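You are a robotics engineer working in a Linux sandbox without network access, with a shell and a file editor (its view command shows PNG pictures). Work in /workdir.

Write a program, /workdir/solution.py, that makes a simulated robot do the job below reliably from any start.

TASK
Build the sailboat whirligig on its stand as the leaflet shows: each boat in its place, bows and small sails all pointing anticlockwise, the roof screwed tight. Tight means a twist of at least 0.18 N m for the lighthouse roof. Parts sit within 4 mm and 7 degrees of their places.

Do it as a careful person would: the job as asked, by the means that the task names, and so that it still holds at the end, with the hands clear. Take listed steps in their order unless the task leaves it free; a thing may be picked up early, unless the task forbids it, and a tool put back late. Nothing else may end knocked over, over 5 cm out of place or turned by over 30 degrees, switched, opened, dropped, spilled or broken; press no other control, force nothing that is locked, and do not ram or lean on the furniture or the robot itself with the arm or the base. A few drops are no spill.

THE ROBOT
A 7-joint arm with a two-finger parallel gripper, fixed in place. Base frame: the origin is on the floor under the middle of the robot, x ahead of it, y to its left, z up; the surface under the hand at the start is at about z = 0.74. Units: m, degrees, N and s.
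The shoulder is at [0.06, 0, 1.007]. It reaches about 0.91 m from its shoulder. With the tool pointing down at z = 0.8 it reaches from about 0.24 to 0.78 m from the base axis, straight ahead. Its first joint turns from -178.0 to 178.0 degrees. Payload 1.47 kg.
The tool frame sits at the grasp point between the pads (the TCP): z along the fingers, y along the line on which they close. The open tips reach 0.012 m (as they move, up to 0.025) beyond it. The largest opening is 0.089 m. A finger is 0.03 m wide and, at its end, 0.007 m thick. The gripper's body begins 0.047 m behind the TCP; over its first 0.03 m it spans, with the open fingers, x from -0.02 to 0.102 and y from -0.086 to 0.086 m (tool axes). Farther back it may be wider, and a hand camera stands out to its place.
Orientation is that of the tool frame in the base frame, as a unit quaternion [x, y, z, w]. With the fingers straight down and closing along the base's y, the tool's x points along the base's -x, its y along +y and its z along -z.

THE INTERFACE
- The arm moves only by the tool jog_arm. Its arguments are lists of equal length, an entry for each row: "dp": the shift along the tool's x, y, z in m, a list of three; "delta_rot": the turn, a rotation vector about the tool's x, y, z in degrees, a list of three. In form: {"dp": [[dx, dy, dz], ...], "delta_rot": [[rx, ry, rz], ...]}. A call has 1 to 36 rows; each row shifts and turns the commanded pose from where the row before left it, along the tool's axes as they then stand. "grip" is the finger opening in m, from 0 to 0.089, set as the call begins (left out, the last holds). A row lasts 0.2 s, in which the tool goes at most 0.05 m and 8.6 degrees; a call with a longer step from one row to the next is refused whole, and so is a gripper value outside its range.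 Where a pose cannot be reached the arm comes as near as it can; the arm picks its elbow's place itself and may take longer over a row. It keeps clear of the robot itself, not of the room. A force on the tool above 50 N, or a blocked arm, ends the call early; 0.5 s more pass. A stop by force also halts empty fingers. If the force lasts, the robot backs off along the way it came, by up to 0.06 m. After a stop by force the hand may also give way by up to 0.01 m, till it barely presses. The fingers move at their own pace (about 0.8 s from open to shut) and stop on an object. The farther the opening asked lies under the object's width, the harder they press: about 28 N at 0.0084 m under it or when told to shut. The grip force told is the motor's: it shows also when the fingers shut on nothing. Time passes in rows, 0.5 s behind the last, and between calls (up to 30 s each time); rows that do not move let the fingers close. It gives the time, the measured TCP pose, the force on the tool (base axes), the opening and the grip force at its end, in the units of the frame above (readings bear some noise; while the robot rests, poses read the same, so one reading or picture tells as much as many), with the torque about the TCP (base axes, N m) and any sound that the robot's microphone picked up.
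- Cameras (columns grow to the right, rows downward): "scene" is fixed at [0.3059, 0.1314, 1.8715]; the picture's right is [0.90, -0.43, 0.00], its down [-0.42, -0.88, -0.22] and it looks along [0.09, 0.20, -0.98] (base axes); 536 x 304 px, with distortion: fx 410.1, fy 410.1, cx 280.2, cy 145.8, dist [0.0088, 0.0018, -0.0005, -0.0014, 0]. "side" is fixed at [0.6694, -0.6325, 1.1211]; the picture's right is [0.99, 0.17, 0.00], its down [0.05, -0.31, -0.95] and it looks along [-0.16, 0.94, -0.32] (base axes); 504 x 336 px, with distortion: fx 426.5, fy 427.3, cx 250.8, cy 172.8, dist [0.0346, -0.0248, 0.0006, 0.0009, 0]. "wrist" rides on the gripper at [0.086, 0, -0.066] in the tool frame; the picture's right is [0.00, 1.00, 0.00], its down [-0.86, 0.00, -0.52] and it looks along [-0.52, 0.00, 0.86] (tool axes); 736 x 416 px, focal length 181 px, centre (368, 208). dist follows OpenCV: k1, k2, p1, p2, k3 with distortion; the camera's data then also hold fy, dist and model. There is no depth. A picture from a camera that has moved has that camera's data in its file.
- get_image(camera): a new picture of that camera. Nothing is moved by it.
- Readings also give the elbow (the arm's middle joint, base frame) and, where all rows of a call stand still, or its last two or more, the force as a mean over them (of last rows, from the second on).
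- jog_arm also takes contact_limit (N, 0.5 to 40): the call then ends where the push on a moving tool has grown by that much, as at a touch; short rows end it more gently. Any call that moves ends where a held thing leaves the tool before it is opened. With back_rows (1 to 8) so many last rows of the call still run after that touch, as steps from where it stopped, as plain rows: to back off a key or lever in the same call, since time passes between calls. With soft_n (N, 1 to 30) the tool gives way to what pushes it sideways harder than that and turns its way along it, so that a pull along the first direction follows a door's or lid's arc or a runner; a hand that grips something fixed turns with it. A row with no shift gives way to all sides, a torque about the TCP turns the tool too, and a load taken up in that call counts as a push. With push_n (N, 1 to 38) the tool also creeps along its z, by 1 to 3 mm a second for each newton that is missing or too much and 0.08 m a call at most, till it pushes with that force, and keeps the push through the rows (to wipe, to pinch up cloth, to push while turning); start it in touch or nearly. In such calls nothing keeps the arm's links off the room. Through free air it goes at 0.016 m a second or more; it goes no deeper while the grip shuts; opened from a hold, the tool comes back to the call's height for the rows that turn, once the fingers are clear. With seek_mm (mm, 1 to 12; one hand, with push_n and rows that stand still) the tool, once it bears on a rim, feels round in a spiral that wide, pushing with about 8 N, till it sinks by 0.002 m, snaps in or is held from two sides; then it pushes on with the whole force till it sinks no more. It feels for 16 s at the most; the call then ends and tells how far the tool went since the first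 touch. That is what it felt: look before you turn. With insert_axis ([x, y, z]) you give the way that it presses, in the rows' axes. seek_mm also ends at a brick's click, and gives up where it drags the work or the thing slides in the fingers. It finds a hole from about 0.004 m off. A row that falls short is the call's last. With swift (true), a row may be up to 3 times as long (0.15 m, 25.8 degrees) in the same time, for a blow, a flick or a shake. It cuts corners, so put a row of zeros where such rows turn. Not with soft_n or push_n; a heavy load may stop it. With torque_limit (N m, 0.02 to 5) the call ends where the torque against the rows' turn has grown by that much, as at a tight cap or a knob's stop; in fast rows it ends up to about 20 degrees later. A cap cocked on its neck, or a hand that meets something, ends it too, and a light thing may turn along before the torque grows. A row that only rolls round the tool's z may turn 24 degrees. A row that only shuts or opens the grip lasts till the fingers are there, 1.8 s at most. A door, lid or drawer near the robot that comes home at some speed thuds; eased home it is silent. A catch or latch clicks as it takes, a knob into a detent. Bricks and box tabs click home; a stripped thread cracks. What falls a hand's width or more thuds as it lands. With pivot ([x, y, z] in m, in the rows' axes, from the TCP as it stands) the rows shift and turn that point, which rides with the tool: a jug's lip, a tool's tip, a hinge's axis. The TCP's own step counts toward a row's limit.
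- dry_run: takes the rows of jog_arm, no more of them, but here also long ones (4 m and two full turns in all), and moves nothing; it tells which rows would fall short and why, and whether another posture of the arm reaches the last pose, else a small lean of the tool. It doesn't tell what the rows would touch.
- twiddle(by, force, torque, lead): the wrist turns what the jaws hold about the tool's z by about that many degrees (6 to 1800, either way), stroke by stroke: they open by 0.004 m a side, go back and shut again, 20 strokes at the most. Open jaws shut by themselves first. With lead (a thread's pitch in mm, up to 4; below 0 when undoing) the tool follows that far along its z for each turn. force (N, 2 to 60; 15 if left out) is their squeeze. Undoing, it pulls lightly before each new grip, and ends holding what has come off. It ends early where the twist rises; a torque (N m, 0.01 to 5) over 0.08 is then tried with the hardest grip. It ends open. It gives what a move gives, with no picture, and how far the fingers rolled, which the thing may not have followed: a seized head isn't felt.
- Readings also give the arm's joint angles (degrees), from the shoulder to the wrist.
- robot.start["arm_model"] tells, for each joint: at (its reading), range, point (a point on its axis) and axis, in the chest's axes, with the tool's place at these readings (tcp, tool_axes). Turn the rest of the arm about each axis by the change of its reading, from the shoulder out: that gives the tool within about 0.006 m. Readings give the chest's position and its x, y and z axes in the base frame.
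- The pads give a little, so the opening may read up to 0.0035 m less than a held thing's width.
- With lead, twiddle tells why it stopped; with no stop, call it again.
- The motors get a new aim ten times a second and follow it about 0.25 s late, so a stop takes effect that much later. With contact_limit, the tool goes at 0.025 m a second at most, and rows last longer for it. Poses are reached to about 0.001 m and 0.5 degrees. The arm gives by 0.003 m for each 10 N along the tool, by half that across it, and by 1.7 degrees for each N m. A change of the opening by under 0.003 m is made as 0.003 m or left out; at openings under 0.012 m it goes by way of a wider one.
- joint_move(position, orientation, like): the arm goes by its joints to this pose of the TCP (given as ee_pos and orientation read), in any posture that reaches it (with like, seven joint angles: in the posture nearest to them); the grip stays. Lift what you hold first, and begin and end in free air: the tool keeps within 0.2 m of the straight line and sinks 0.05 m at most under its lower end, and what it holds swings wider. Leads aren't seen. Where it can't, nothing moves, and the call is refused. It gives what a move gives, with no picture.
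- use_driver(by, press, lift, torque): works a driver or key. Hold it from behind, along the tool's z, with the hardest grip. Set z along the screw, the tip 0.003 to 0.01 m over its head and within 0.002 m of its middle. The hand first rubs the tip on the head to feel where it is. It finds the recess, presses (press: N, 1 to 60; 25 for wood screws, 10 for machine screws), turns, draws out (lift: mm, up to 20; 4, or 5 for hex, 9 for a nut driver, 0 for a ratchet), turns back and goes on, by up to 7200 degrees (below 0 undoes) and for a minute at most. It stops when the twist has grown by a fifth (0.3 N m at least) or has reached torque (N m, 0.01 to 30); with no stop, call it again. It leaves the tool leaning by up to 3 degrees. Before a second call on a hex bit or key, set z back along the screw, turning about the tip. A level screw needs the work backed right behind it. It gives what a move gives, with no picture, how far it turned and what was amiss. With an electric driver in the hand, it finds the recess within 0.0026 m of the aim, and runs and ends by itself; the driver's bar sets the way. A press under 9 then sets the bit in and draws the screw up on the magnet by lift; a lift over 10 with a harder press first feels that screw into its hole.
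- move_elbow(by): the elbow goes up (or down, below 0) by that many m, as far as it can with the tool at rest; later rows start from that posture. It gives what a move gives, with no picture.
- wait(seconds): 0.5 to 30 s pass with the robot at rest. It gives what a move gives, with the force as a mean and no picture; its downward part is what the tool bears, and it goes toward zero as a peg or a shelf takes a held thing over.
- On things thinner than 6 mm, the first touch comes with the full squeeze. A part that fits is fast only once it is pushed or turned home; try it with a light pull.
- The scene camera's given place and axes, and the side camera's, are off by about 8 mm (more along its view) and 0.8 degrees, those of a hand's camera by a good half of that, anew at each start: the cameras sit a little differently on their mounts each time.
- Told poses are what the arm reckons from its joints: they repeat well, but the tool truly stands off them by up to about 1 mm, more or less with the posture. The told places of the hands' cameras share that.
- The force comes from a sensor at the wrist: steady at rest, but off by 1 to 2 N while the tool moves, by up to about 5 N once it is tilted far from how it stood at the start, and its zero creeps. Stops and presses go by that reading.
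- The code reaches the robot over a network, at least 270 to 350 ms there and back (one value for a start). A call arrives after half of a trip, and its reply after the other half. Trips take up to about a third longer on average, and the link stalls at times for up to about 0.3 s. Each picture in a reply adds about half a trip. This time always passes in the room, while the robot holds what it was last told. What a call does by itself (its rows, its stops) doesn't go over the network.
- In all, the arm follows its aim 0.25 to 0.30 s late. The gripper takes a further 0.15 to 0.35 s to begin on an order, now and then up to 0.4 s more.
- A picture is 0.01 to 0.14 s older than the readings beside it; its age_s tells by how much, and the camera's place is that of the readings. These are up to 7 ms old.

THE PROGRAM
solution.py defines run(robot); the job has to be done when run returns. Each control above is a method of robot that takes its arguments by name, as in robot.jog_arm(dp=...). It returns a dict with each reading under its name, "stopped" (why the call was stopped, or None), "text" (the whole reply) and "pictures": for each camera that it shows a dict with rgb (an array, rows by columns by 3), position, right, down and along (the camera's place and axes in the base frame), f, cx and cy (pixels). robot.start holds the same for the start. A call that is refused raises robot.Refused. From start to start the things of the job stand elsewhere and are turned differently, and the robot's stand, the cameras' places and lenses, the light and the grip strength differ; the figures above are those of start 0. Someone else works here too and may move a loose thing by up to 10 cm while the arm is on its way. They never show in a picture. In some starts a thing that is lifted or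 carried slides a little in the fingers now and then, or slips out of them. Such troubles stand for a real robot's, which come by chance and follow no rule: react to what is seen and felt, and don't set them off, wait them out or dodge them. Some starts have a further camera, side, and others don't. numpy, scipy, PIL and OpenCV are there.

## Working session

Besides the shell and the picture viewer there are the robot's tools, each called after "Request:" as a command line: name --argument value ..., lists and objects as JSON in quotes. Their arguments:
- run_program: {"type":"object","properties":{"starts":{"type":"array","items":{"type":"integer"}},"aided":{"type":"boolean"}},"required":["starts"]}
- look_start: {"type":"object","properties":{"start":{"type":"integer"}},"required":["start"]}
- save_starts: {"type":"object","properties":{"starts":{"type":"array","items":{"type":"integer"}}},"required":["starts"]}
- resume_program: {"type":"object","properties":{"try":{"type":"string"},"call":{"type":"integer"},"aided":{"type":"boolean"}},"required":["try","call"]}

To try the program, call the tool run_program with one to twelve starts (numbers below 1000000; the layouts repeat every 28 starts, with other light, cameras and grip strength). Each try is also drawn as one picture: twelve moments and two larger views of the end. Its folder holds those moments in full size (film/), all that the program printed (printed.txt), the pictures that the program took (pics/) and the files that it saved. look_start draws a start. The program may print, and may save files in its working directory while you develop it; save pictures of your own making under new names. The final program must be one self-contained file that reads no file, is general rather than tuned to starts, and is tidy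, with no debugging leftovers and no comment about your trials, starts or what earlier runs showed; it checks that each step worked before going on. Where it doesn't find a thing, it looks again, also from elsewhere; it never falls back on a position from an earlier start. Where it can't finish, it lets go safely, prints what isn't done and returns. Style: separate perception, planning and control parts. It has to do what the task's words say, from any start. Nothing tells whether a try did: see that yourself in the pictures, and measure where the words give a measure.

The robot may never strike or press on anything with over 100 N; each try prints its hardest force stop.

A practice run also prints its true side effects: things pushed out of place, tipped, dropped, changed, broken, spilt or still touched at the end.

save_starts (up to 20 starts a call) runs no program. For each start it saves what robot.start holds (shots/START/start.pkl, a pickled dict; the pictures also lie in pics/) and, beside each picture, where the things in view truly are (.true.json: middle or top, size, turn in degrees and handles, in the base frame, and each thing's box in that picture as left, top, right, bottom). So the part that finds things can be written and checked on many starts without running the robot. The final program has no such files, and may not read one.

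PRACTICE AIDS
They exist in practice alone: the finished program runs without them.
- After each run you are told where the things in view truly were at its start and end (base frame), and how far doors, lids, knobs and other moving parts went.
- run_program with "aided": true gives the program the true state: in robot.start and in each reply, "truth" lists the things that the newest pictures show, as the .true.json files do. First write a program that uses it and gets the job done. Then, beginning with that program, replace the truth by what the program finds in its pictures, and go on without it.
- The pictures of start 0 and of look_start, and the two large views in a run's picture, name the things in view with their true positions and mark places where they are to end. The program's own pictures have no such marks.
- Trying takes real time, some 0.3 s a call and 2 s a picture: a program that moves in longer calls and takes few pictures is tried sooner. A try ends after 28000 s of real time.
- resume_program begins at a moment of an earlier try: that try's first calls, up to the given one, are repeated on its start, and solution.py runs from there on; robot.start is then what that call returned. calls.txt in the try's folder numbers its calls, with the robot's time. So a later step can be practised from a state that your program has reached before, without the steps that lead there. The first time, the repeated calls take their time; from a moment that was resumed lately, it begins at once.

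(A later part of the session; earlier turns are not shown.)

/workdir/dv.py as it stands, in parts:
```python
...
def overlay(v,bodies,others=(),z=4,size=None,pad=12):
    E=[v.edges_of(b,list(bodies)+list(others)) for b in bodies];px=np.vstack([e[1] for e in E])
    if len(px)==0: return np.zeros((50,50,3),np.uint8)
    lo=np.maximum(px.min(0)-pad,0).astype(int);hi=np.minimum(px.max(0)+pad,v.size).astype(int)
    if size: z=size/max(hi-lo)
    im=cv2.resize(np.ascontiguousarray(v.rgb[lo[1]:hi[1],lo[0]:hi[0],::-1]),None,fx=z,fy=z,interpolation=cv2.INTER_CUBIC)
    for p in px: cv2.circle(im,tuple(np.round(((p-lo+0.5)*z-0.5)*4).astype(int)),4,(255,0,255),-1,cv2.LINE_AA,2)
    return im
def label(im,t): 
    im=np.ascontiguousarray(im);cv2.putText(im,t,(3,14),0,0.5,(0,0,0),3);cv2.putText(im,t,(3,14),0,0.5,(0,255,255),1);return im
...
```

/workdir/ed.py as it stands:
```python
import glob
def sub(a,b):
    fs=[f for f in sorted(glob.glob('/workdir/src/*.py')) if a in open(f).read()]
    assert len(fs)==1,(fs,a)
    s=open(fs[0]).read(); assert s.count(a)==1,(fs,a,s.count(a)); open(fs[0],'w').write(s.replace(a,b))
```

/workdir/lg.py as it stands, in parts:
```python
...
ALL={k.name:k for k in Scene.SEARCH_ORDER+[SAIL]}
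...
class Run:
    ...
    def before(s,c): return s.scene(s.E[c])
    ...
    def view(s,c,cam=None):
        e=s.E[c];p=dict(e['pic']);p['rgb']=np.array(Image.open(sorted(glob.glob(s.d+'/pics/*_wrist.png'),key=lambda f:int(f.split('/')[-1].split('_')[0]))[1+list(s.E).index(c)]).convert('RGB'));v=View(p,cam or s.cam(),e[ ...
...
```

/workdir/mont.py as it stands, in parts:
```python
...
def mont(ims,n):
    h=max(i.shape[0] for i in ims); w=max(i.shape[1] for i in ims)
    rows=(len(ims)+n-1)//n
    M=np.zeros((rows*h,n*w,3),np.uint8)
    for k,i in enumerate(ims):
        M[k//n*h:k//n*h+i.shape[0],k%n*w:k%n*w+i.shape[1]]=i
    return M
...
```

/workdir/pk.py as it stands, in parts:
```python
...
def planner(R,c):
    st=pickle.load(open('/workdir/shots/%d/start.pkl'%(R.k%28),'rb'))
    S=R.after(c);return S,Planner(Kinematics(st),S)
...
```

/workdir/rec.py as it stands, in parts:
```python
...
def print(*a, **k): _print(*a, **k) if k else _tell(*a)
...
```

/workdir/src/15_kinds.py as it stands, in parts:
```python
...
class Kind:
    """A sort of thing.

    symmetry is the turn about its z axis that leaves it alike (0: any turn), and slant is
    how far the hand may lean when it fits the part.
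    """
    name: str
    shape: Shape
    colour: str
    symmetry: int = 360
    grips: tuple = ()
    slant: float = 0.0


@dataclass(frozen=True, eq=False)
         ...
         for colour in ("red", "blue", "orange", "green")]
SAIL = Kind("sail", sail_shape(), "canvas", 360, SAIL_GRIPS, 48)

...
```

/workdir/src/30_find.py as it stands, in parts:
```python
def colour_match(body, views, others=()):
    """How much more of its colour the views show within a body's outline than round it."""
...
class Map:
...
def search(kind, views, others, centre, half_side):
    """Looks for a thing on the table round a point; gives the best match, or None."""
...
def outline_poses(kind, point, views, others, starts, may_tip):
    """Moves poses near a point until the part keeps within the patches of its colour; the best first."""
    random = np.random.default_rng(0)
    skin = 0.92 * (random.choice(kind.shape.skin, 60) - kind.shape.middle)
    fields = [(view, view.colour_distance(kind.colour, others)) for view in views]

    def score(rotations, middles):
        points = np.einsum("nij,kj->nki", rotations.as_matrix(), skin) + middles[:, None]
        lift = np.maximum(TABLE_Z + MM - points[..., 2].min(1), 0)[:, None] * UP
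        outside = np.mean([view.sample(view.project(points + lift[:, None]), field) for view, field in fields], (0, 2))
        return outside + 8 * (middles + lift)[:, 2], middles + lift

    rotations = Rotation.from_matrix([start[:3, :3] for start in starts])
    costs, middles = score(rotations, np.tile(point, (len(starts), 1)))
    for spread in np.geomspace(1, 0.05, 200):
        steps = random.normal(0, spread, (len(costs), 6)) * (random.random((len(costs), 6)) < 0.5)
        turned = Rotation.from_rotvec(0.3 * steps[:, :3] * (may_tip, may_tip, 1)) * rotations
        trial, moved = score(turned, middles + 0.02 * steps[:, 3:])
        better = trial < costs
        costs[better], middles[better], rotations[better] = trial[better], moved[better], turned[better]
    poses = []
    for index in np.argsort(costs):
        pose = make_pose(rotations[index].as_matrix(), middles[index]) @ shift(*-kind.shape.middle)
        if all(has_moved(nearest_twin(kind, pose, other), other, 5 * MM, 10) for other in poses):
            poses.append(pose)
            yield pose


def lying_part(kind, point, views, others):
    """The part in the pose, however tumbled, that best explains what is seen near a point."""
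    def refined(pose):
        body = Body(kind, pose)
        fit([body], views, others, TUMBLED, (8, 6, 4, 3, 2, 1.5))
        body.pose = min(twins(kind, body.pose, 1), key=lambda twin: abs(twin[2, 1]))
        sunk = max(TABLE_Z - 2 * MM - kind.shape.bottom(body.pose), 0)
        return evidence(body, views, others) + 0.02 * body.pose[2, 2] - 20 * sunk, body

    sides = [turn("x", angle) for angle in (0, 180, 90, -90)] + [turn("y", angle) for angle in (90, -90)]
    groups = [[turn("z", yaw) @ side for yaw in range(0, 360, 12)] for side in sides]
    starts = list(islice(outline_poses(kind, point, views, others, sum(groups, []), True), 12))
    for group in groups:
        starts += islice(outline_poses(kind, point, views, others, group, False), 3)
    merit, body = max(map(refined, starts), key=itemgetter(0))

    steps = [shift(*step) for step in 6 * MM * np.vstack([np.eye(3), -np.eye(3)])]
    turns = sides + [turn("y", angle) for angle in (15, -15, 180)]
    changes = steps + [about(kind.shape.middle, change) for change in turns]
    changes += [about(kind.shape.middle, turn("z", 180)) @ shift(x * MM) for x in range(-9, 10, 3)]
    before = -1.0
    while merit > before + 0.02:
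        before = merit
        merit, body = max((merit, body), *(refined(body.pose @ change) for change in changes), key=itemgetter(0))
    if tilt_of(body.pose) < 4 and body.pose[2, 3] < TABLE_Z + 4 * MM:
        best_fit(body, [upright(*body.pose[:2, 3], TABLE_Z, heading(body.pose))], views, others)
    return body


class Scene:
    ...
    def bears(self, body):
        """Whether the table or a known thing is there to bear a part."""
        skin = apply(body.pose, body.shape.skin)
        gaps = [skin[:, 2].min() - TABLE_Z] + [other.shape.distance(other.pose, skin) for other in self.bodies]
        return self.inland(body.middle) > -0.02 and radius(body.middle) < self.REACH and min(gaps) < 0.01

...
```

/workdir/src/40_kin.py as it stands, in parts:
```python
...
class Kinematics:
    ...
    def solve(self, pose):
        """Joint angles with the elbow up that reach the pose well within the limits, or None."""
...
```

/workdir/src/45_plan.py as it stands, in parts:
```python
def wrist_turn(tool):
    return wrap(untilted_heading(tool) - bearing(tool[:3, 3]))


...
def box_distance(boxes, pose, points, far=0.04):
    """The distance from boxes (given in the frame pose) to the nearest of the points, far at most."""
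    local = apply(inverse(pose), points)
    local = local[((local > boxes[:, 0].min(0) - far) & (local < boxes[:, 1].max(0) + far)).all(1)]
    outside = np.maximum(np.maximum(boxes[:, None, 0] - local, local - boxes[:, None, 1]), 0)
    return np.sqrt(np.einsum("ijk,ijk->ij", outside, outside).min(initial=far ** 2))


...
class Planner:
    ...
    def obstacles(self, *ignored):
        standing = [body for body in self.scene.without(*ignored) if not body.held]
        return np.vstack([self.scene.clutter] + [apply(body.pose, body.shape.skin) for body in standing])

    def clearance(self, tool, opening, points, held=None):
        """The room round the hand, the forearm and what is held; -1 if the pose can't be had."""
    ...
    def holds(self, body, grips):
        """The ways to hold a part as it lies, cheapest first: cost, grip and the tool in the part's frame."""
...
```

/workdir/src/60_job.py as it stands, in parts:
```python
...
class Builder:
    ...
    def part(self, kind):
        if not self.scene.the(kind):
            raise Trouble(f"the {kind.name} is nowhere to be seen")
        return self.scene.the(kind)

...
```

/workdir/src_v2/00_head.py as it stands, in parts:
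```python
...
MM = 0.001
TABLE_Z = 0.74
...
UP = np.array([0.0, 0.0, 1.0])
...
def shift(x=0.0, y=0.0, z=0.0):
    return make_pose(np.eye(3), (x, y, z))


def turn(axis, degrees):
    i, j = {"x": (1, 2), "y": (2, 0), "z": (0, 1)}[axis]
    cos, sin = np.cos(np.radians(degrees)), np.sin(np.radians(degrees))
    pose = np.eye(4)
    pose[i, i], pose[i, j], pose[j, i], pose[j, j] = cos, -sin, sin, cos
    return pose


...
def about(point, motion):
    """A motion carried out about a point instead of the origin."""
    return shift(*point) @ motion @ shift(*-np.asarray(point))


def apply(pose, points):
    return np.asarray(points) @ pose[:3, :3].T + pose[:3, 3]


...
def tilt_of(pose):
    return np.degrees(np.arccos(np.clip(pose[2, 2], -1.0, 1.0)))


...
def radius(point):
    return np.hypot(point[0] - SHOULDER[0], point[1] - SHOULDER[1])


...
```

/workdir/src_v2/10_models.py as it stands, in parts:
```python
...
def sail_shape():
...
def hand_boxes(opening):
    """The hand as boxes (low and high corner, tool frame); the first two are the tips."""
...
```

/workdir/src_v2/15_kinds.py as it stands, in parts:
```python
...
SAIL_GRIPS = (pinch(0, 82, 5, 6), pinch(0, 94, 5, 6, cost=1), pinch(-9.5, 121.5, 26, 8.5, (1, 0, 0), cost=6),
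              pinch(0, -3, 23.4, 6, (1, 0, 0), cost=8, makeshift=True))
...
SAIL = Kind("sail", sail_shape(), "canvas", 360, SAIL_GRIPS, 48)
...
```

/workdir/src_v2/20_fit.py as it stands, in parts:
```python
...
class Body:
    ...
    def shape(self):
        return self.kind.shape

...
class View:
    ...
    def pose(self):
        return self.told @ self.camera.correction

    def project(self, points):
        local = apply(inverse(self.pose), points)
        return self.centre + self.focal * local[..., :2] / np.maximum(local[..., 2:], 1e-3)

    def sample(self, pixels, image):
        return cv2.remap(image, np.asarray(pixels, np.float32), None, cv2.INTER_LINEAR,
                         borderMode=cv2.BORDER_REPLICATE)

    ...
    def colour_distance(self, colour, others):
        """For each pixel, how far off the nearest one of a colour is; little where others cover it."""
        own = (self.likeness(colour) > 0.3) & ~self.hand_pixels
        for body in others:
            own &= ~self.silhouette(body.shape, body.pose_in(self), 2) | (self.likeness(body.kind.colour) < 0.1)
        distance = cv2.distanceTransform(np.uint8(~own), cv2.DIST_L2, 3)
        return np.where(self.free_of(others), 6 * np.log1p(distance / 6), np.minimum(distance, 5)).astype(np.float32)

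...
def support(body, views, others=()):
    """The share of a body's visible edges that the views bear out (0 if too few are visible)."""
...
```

View /workdir/v/a.png

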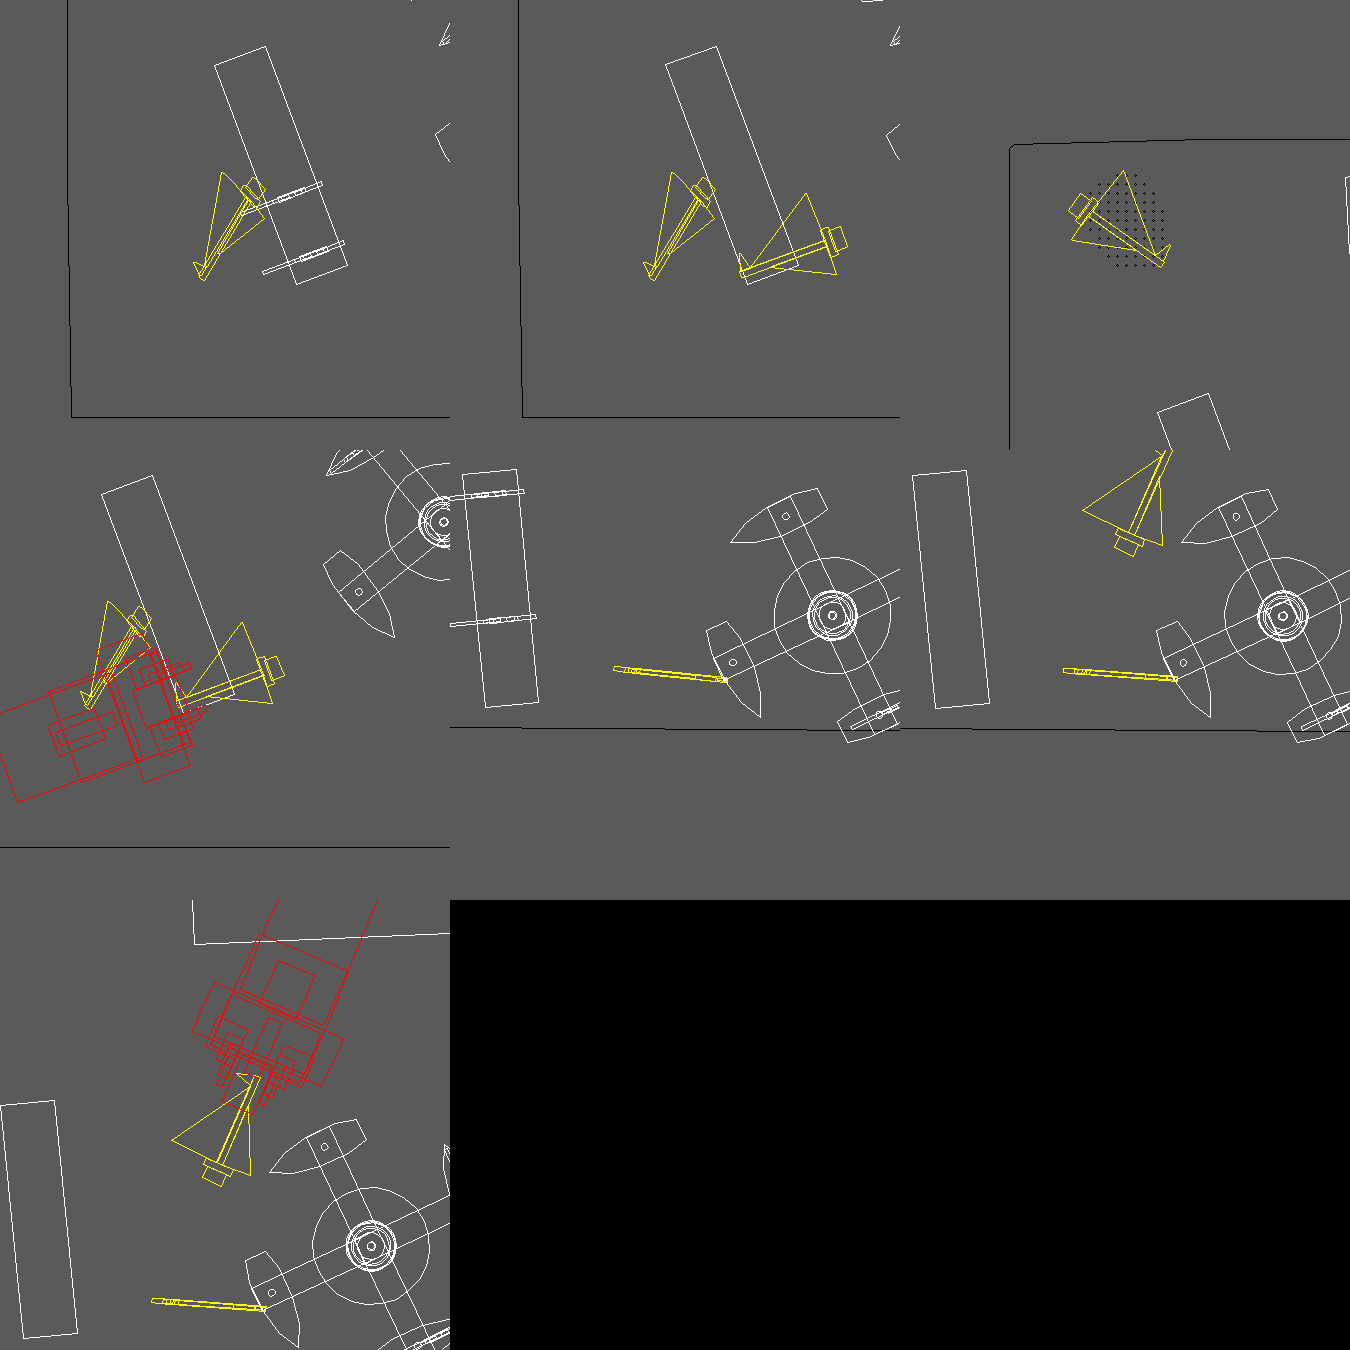

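```bash
cd /workdir && export OMP_NUM_THREADS=1 OPENBLAS_NUM_THREADS=1; cat > /tmp/e.py <<'E'
from pk import *
ims=[]
for r,c,lead in (('024_start13',617,[0.47,0.315,0.765]),('024_start13',671,[0.519,0.402,0.81]),('024_start13',730,[0.519,0.401,0.81]),('024_start13',626,[0.865,0.5,0.795])):
    R=Run(r);cs=[k for k in R.E if k<=c][-4:];V=[R.view(k) for k in cs];S=R.before(c)
    b=lying_part(SAIL,np.array(lead),V,S.bodies)
    print(c,b.middle,round(tilt_of(b.pose)),'sup %.2f col %.2f'%(support(b,V,S.bodies),colour_match(b,V,S.bodies)),S.bears(b),[(x.middle,bool(x.joint)) for x in S.bodies if x.kind is SAIL])
    ims+=[overlay(v,[b],S.bodies,size=330,pad=40) for v in V]
cv2.imwrite('v/a.png',mont(ims,4))
R=Run('024_start16');S,P=planner(R,818);b=[b for b in S.bodies if b.kind is SAIL and not b.joint][0];pts=P.obstacles()
for cost,g,h in P.holds(b,SAIL.grips)[:12]:
    t=b.pose@h;print(round(cost,1),g.point,round(180-tilt_of(t)),round(wrist_turn(t)),[round(P.clearance(shift(z=z)@t,0.015,pts),4) for z in (0,.03,.06)],round(box_distance(hand_boxes(0.015),t,pts),4),P.kinematics.solve(t))
E
python3 /tmp/e.py 2>&1 | cut -c1-260
```

```text
617 [0.4664 0.3393 0.7631] 71 sup 0.84 col 0.90 True [(array([0.5186, 0.4003, 0.81  ]), True), (array([0.722 , 0.1851, 0.875 ]), True), (array([0.4897, 0.4649, 0.7645]), False)]
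671 [0.4812 0.3295 0.7902] 37 sup 0.43 col 0.64 True [(array([0.722 , 0.1853, 0.875 ]), True), (array([0.4893, 0.4657, 0.7645]), False), (array([0.8754, 0.512 , 0.7684]), False)]
730 [0.511  0.3977 0.8102] 8 sup 0.83 col 0.47 True [(array([0.7223, 0.1849, 0.875 ]), True), (array([0.4895, 0.4657, 0.7645]), False), (array([0.875 , 0.5132, 0.7684]), False)]
626 [0.8992 0.5231 0.7516] 98 sup 0.51 col 0.56 False [(array([0.5186, 0.4003, 0.81  ]), True), (array([0.7219, 0.185 , 0.875 ]), True), (array([0.4897, 0.4649, 0.7645]), False)]
8.2 [0.    0.    0.082] 55 66 [-1.0, -1.0, -1.0] 0.0 [ -15.8399    6.0575   -0.5033  159.8681   70.5555   58.7246 -163.6971]
8.3 [0.    0.    0.082] 48 65 [-1.0, -1.0, np.float64(0.0078)] 0.0 [  -9.6749    0.1859   -0.4561  162.3215   71.0151   51.6174 -157.4577]
8.5 [0.    0.    0.082] 42 65 [-1.0, -1.0, np.float64(0.0105)] 0.0 [  -3.7805   -4.0489   -0.4167  163.9574   70.3934   45.2063 -150.9672]
8.8 [0.    0.    0.082] 35 64 [-1.0, -1.0, -1.0] 0.0 [   3.3587   -7.6904   -0.3711  165.3484   67.8191   37.6967 -141.9965]
9.1 [0.    0.    0.082] 35 -116 [-1.0, -1.0, -1.0] 0.0 [  3.3692  -7.6973  -0.3709 165.3479  67.8181  37.6957  38.0174]
9.2 [0.    0.    0.094] 55 68 [-1.0, -1.0, -1.0] 0.0 [ -18.411     7.29     -0.4888  159.1474   68.4964   59.1239 -164.5119]
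9.3 [0.    0.    0.094] 48 67 [-1.0, -1.0, -1.0] 0.0 [ -12.3696    1.3152   -0.4436  161.8166   69.1317   52.1442 -158.5437]
9.3 [0.    0.    0.082] 28 64 [-1.0, -1.0, -1.0] 0.0 None
9.5 [0.    0.    0.094] 42 67 [-1.0, -1.0, np.float64(0.0015)] 0.0 [  -6.5748   -3.0446   -0.4064  163.6533   68.7452   45.8498 -152.3489]
9.6 [0.    0.    0.082] 28 -116 [-1.0, -1.0, -1.0] 0.0 None
9.8 [0.    0.    0.094] 35 66 [-1.0, -1.0, -1.0] 0.0 [   0.5546   -6.9031   -0.3643  165.2785   66.591    38.3903 -143.7285]
10.1 [0.    0.    0.082] 20 64 [-1.0, -1.0, -1.0] 0.0 None
```

View /workdir/v/a.png

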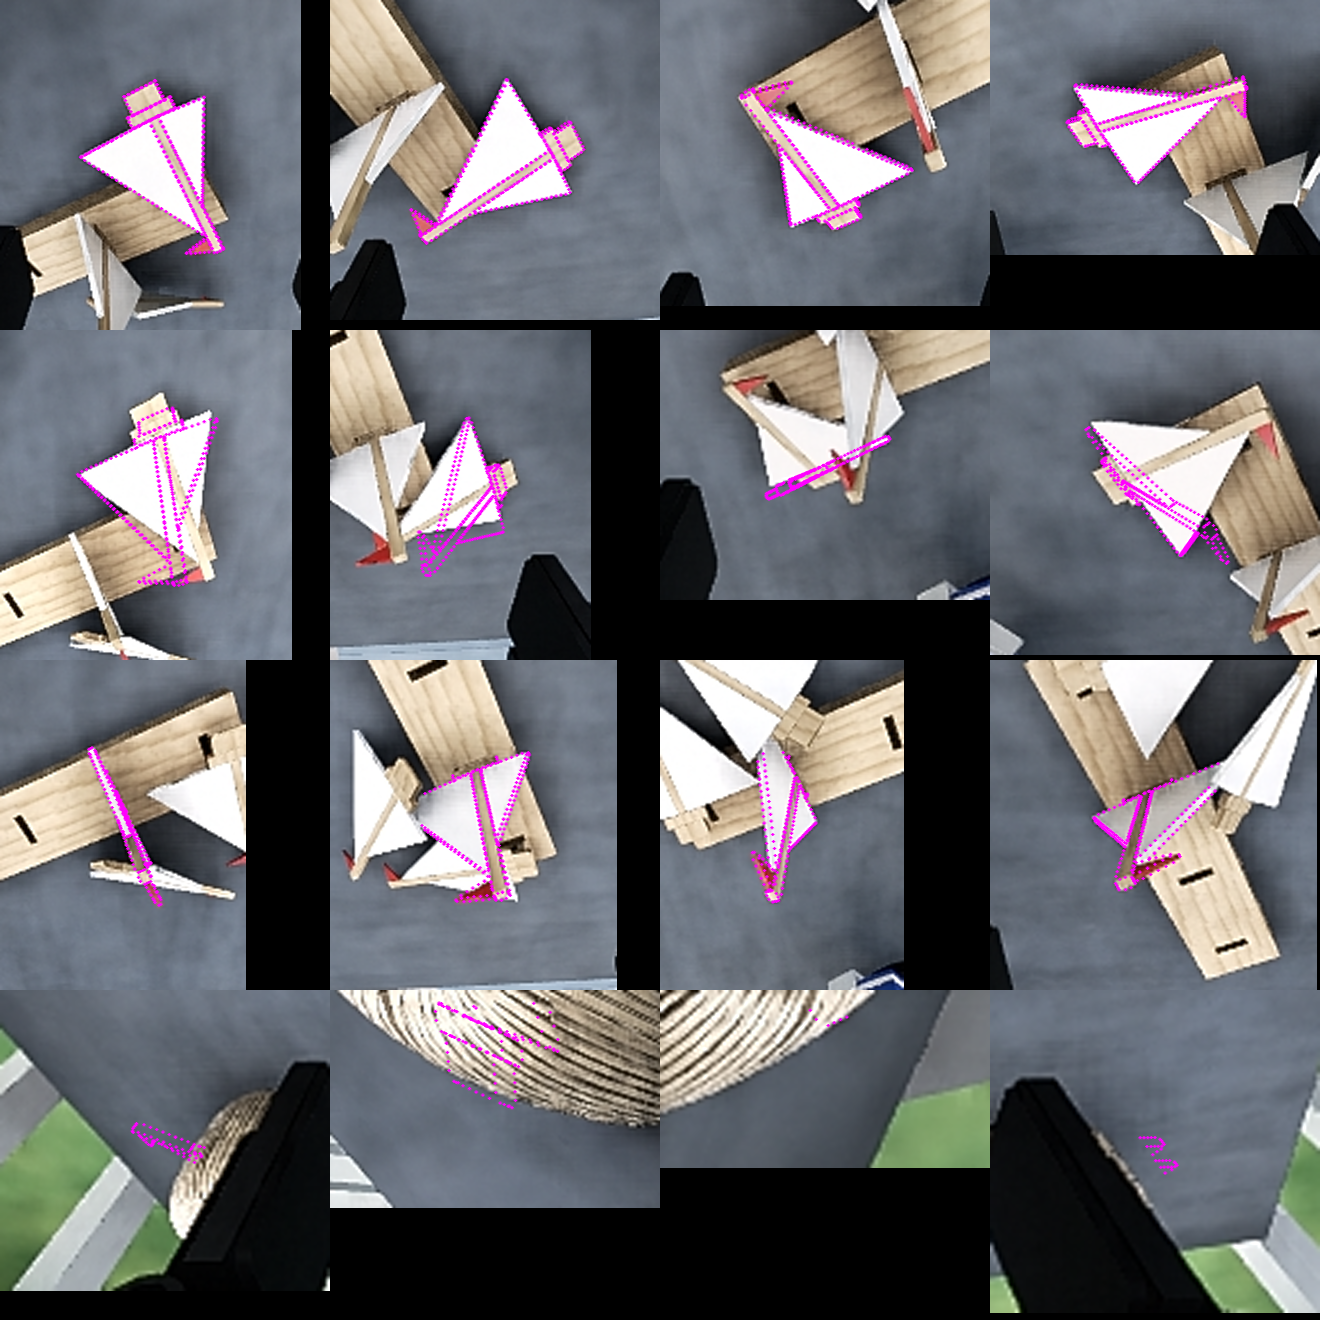

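```bash
cd /workdir && export OMP_NUM_THREADS=1 OPENBLAS_NUM_THREADS=1; cat ly.py | head -30; grep -l "made out" runs/0*/trace.txt | tr '\n' ' '; grep -h "made out" runs/024_start8/trace.txt runs/02[23]*/trace.txt | sed 's/array//' | cut -c1-170 | grep -v ", 0) true" | head -30
```

```text
from sv import *
import re
def quads(r):
    R=Run(r);Q=[]
    for l in open(R.d+'/trace.txt'):
        m=re.match(r'\s*(\d+) .*dropped (.*?) (\(\[.*)',l)
        if m:
            c=int(m[1]);cs=[k for k in R.E if k>c][:4];Q.append((r,c,m[2],eval(m[3]),cs))
    return Q
def one(q):
    r,c,name,(p,yaw,tilt),cs=q;R=Run(r);S=R.before(cs[0]);V=[R.view(k) for k in cs];t0=time.time()
    T=[t for k in cs for t in R.E[k]['truth'] if kind_of(t['name']) is ALL[name]];t=min(T,key=lambda t:np.linalg.norm(np.array(t['centre'])-p));p=t['centre'];tilt=t['tilt'];yaw=t['yaw']
    pt=np.array(p)+np.random.default_rng(c).normal(0,0.01,3)
    if r=='021_start4' and c in (49,72): pt=np.array([0.618, 0.478, 0.742]) if c==49 else np.array([0.534, 0.39, 0.824]);p=pt
    b=lying_part(ALL[name],pt,V,S.bodies)
    txt='%s %d %s err %s tilt %.0f/%d yaw %.0f/%d sup %.2f col %.2f bot %.1f T%.1f'%(r,c,name,((b.middle-p)/MM).round(1),tilt_of(b.pose),tilt,heading(b.pose),yaw,support(b,V,S.bodies),colour_match(b,V,S.bodies),(b.shape.bottom(b.pose)-TABLE_Z)/MM,time.time()-t0)
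    return txt,label(overlay(V[1],[b],S.bodies,size=240),'%d %s'%(c,name))
if __name__=='__main__':
    Q=[q for r in ('021_start4','021_start12') for q in quads(r)]
    if sys.argv[1:]: Q=[q for q in Q if str(q[1]) in sys.argv[1:]]
    ims=[]
    with Pool(2) as p:
        for txt,im in p.imap(one,Q): print(txt,flush=True);ims.append(im)
    cv2.imwrite('v/a.png',mont(ims,6))
runs/024_start13/trace.txt runs/024_start16/trace.txt runs/024_start23/trace.txt runs/024_start25/trace.txt runs/024_start27/trace.txt runs/024_start8/trace.txt  387 1108.4 made out black tower piece lead [ 0.747 -0.142  0.757] ('', ([ 0.742, -0.147,  0.759]), 104) true ([0.742, -0.142, 0.76], 97)
 449 1300.1 made out black tower piece lead [ 0.747 -0.141  0.757] ('', ([ 0.743, -0.147,  0.759]), 104) true ([0.742, -0.142, 0.76], 97)
 489 1437.5 made out black tower piece lead [ 0.746 -0.141  0.757] ('', ([ 0.741, -0.145,  0.765]), 31) true ([0.742, -0.142, 0.76], 97)
 526 1567.5 made out black tower piece lead [ 0.747 -0.141  0.757] ('', ([ 0.742, -0.147,  0.758]), 104) true ([0.742, -0.142, 0.76], 97)
```

```bash
cd /workdir && export OMP_NUM_THREADS=1 OPENBLAS_NUM_THREADS=1; cat > mo.py <<'E'
"""benchmark of lying_part on logged study views: python3 mo.py [seed] [filter...]"""
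from lg import *
import re,time
from multiprocessing import Pool
def cases(runs):
    Q=[]
    for r in runs:
        R=Run(r);seen=[]
        for l in open(R.d+'/trace.txt'):
            m=re.match(r'\s*(\d+) .*dropped (.*?) \((\[.*?\])',l)
            if m: c=int(m[1]);cs=[k for k in R.E if k>c][:4];name=m[2];lead=np.array(eval(m[3]))
            else:
                m=re.match(r'\s*(\d+) .*made out (.*?) lead \[(.*?)\]',l)
                if not m: continue
                c=int(m[1]);cs=[k for k in R.E if k<=c][-4:];name=m[2];lead=np.array(m[3].split(),float)
            if name=='roof': continue
            T=[t for k in cs for t in R.E[k]['truth'] or () if all(w in t['name'].split() for w in name.split())]
            known=[apply(p,ALL[n].shape.middle) for n,p,h,j in R.E[cs[-1]]['bodies'] if n==name]
            T=[t for t in T if all(np.linalg.norm(t['centre']-k)>0.02 for k in known) and np.linalg.norm(t['centre']-lead)<0.12]
            if radius(lead)>0.85: continue
            if T and min(t['tilt'] for t in T)<5 and 'black' not in name: continue
            key=(name,tuple(t['tilt']//5 for t in T[:1]))
            if seen.count(key)>=3: continue
            seen.append(key);Q.append((r,c,name,lead,cs,T))
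    return Q
def one(a):
    (r,c,name,lead,cs,T),seed=a;R=Run(r);S=R.before(cs[-1]);V=[R.view(k) for k in cs];t0=time.time()
    b=lying_part(ALL[name],lead+np.random.default_rng(seed).normal(0,0.007,3),V,S.bodies)
    t=min(T,key=lambda t:np.linalg.norm(t['centre']-b.middle),default=None)
    err=np.linalg.norm(t['centre']-b.middle)/MM if t else 999;ok=t and err<3.5 and abs(t['tilt']-tilt_of(b.pose))<4
    txt='%s %s %d %s err %.1f tilt %.0f/%s sup %.2f col %.2f T%.0f'%('ok ' if ok else 'BAD',r,c,name,err,tilt_of(b.pose),t and t['tilt'],support(b,V,S.bodies),colour_match(b,V,S.bodies),time.time()-t0)
    return ok,txt,[label(overlay(v,[b],S.bodies,size=240),'%d %s'%(c,name)) for v in V],support(b,V,S.bodies)
if __name__=='__main__':
    runs=[os.path.basename(os.path.dirname(f)) for f in sorted(glob.glob('runs/*/trace.txt')) if re.search('made out|dropped',open(f).read()) and os.path.basename(os.path.dirname(f))[:3] not in ('022','023')]
    Q=cases(runs);seed=int(sys.argv[1])
    if sys.argv[2:]: Q=[q for q in Q if any(a in (str(q[1]),q[2],q[0][:3]) for a in sys.argv[2:])]
    ims=[];n=0
    with Pool(2) as p:
        for ok,txt,im,s in p.imap(one,[(q,seed) for q in Q]):
            n+=bool(ok)
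            if not ok or s<0.72 or len(Q)<10: print(txt,flush=True)
            if not ok or len(Q)<5: ims+=im
    print(n,'of',len(Q))
    if ims: cv2.imwrite('v/a.png',mont(ims[:24],4))
E
time python3 mo.py 1
```

```text
ok  021_start12 182 black tower piece err 0.8 tilt 96/97 sup 0.71 col 0.58 T9
BAD 021_start12 231 gallery disc err 0.9 tilt 0/180 sup 0.78 col 0.71 T9
BAD 021_start4 49 sail err 999.0 tilt 90/None sup 0.85 col 0.93 T14
BAD 021_start4 287 orange hull err 1.6 tilt 176/180 sup 0.68 col 0.59 T8
BAD 024_start13 617 sail err 27.9 tilt 98/71 sup 0.31 col 0.64 T14
BAD 024_start13 671 sail err 33.9 tilt 43/71 sup 0.42 col 0.65 T18
BAD 024_start13 730 sail err 33.7 tilt 38/104 sup 0.39 col 0.66 T13
ok  024_start23 234 green hull err 2.4 tilt 90/90 sup 0.66 col 0.66 T15
BAD 024_start8 387 black tower piece err 5.5 tilt 104/97 sup 0.45 col 0.59 T12
BAD 024_start8 449 black tower piece err 5.5 tilt 104/97 sup 0.46 col 0.58 T16
BAD 024_start8 489 black tower piece err 5.4 tilt 104/97 sup 0.45 col 0.59 T13
36 of 45
real	4m47.849s
user	9m24.698s
sys	0m0.504s
```

```bash
cd /workdir && export OMP_NUM_THREADS=1 OPENBLAS_NUM_THREADS=1; python3 mo.py 1 387 617 730 234
```

```text
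BAD 024_start13 617 sail err 27.9 tilt 98/71 sup 0.31 col 0.64 T11
BAD 024_start13 730 sail err 33.7 tilt 38/104 sup 0.39 col 0.66 T17
ok  024_start23 234 green hull err 2.4 tilt 90/90 sup 0.66 col 0.66 T19
BAD 024_start8 387 black tower piece err 5.5 tilt 104/97 sup 0.45 col 0.59 T14
1 of 4
```

View /workdir/v/a.png

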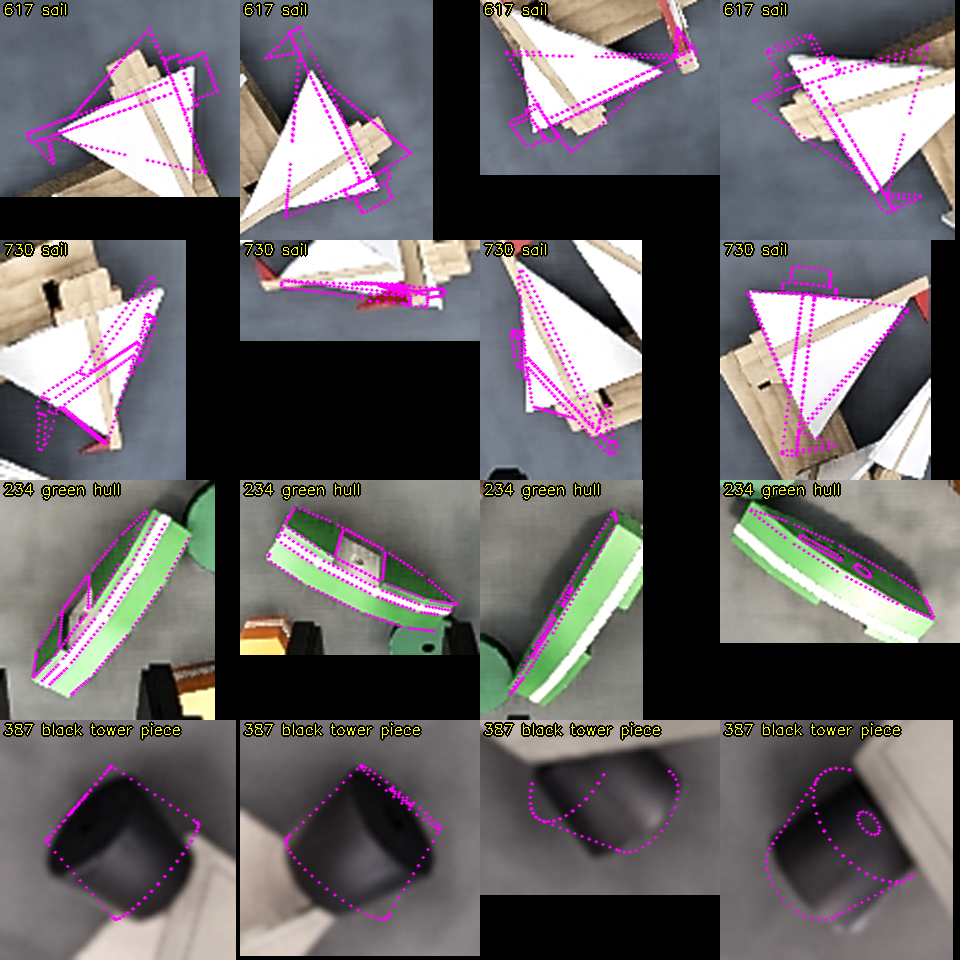

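```bash
cd /workdir && export OMP_NUM_THREADS=1 OPENBLAS_NUM_THREADS=1; python3 - <<'E'
from ed import sub
sub('''    symmetry is the turn about its z axis that leaves it alike (0: any turn), and slant is
    how far the hand may lean when it fits the part.
    """''','''    symmetry is the turn about its z axis that leaves it alike (0: any turn), slant is how far
    the hand may lean when it fits the part, and marks are spots of another colour (colour, point).
    """''')
sub('''    slant: float = 0.0
''','''    slant: float = 0.0
    marks: tuple = ()
''')
sub('''SAIL = Kind("sail", sail_shape(), "canvas", 360, SAIL_GRIPS, 48)''','''SAIL = Kind("sail", sail_shape(), "canvas", 360, SAIL_GRIPS, 48, (("red", (-9 * MM, 0, 121.5 * MM)),))''')
sub('''    skin = 0.92 * (random.choice(kind.shape.skin, 60) - kind.shape.middle)
    fields = [(view, view.colour_distance(kind.colour, others)) for view in views]

    def score(rotations, middles):
        points = np.einsum("nij,kj->nki", rotations.as_matrix(), skin) + middles[:, None]
        lift = np.maximum(TABLE_Z + MM - points[..., 2].min(1), 0)[:, None] * UP
        outside = np.mean([view.sample(view.project(points + lift[:, None]), field) for view, field in fields], (0, 2))
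        return outside + 8 * (middles + lift)[:, 2], middles + lift
''','''    spots = [(kind.colour, 1.0, 0.92 * (random.choice(kind.shape.skin, 60) - kind.shape.middle))]
    spots += [(colour, 0.1, [mark - kind.shape.middle]) for colour, mark in kind.marks]
    fields = [[weight * view.colour_distance(colour, others) for view in views] for colour, weight, _ in spots]

    def score(rotations, middles):
        offsets = [np.einsum("nij,kj->nki", rotations.as_matrix(), points) for _, _, points in spots]
        middles = middles + np.maximum(TABLE_Z + MM - middles[:, 2] - offsets[0][..., 2].min(1), 0)[:, None] * UP
        outside = [view.sample(view.project(middles[:, None] + points), field).mean(1)
                   for points, row in zip(offsets, fields) for view, field in zip(views, row)]
        return sum(outside) / len(views) + 8 * middles[:, 2], middles
''')
sub('''        merit, body = max((merit, body), *(refined(body.pose @ change) for change in changes), key=itemgetter(0))
''','''        poses = [body.pose @ change for change in changes]
        poses += [about(body.middle, turn("z", yaw)) @ body.pose for yaw in range(30, 360, 30)]
        merit, body = max((merit, body), *map(refined, poses), key=itemgetter(0))
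''')
E
for s in 1 2 3; do python3 mo.py $s 387 617 730 671 680 449; done
```

```text
ok  024_start13 617 sail err 0.7 tilt 71/71 sup 0.84 col 0.90 T22
ok  024_start13 671 sail err 0.6 tilt 71/71 sup 0.84 col 0.90 T23
ok  024_start13 680 sail err 0.8 tilt 71/71 sup 0.85 col 0.91 T19
BAD 024_start13 730 sail err 26.1 tilt 119/104 sup 0.43 col 0.59 T19
ok  024_start8 387 black tower piece err 2.4 tilt 95/97 sup 0.59 col 0.60 T18
ok  024_start8 449 black tower piece err 2.5 tilt 95/97 sup 0.57 col 0.60 T18
5 of 6
ok  024_start13 617 sail err 0.7 tilt 71/71 sup 0.84 col 0.90 T24
ok  024_start13 671 sail err 0.6 tilt 71/71 sup 0.84 col 0.90 T21
ok  024_start13 680 sail err 0.8 tilt 71/71 sup 0.85 col 0.91 T21
ok  024_start13 730 sail err 0.4 tilt 104/104 sup 0.84 col 0.87 T31
ok  024_start8 387 black tower piece err 2.4 tilt 94/97 sup 0.60 col 0.60 T18
ok  024_start8 449 black tower piece err 2.5 tilt 95/97 sup 0.57 col 0.60 T21
6 of 6
ok  024_start13 617 sail err 0.7 tilt 71/71 sup 0.84 col 0.91 T22
ok  024_start13 671 sail err 0.6 tilt 71/71 sup 0.84 col 0.90 T36
ok  024_start13 680 sail err 0.8 tilt 71/71 sup 0.85 col 0.91 T19
ok  024_start13 730 sail err 0.4 tilt 104/104 sup 0.84 col 0.86 T29
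ok  024_start8 387 black tower piece err 2.4 tilt 95/97 sup 0.60 col 0.60 T17
ok  024_start8 449 black tower piece err 2.5 tilt 94/97 sup 0.57 col 0.60 T23
6 of 6
```

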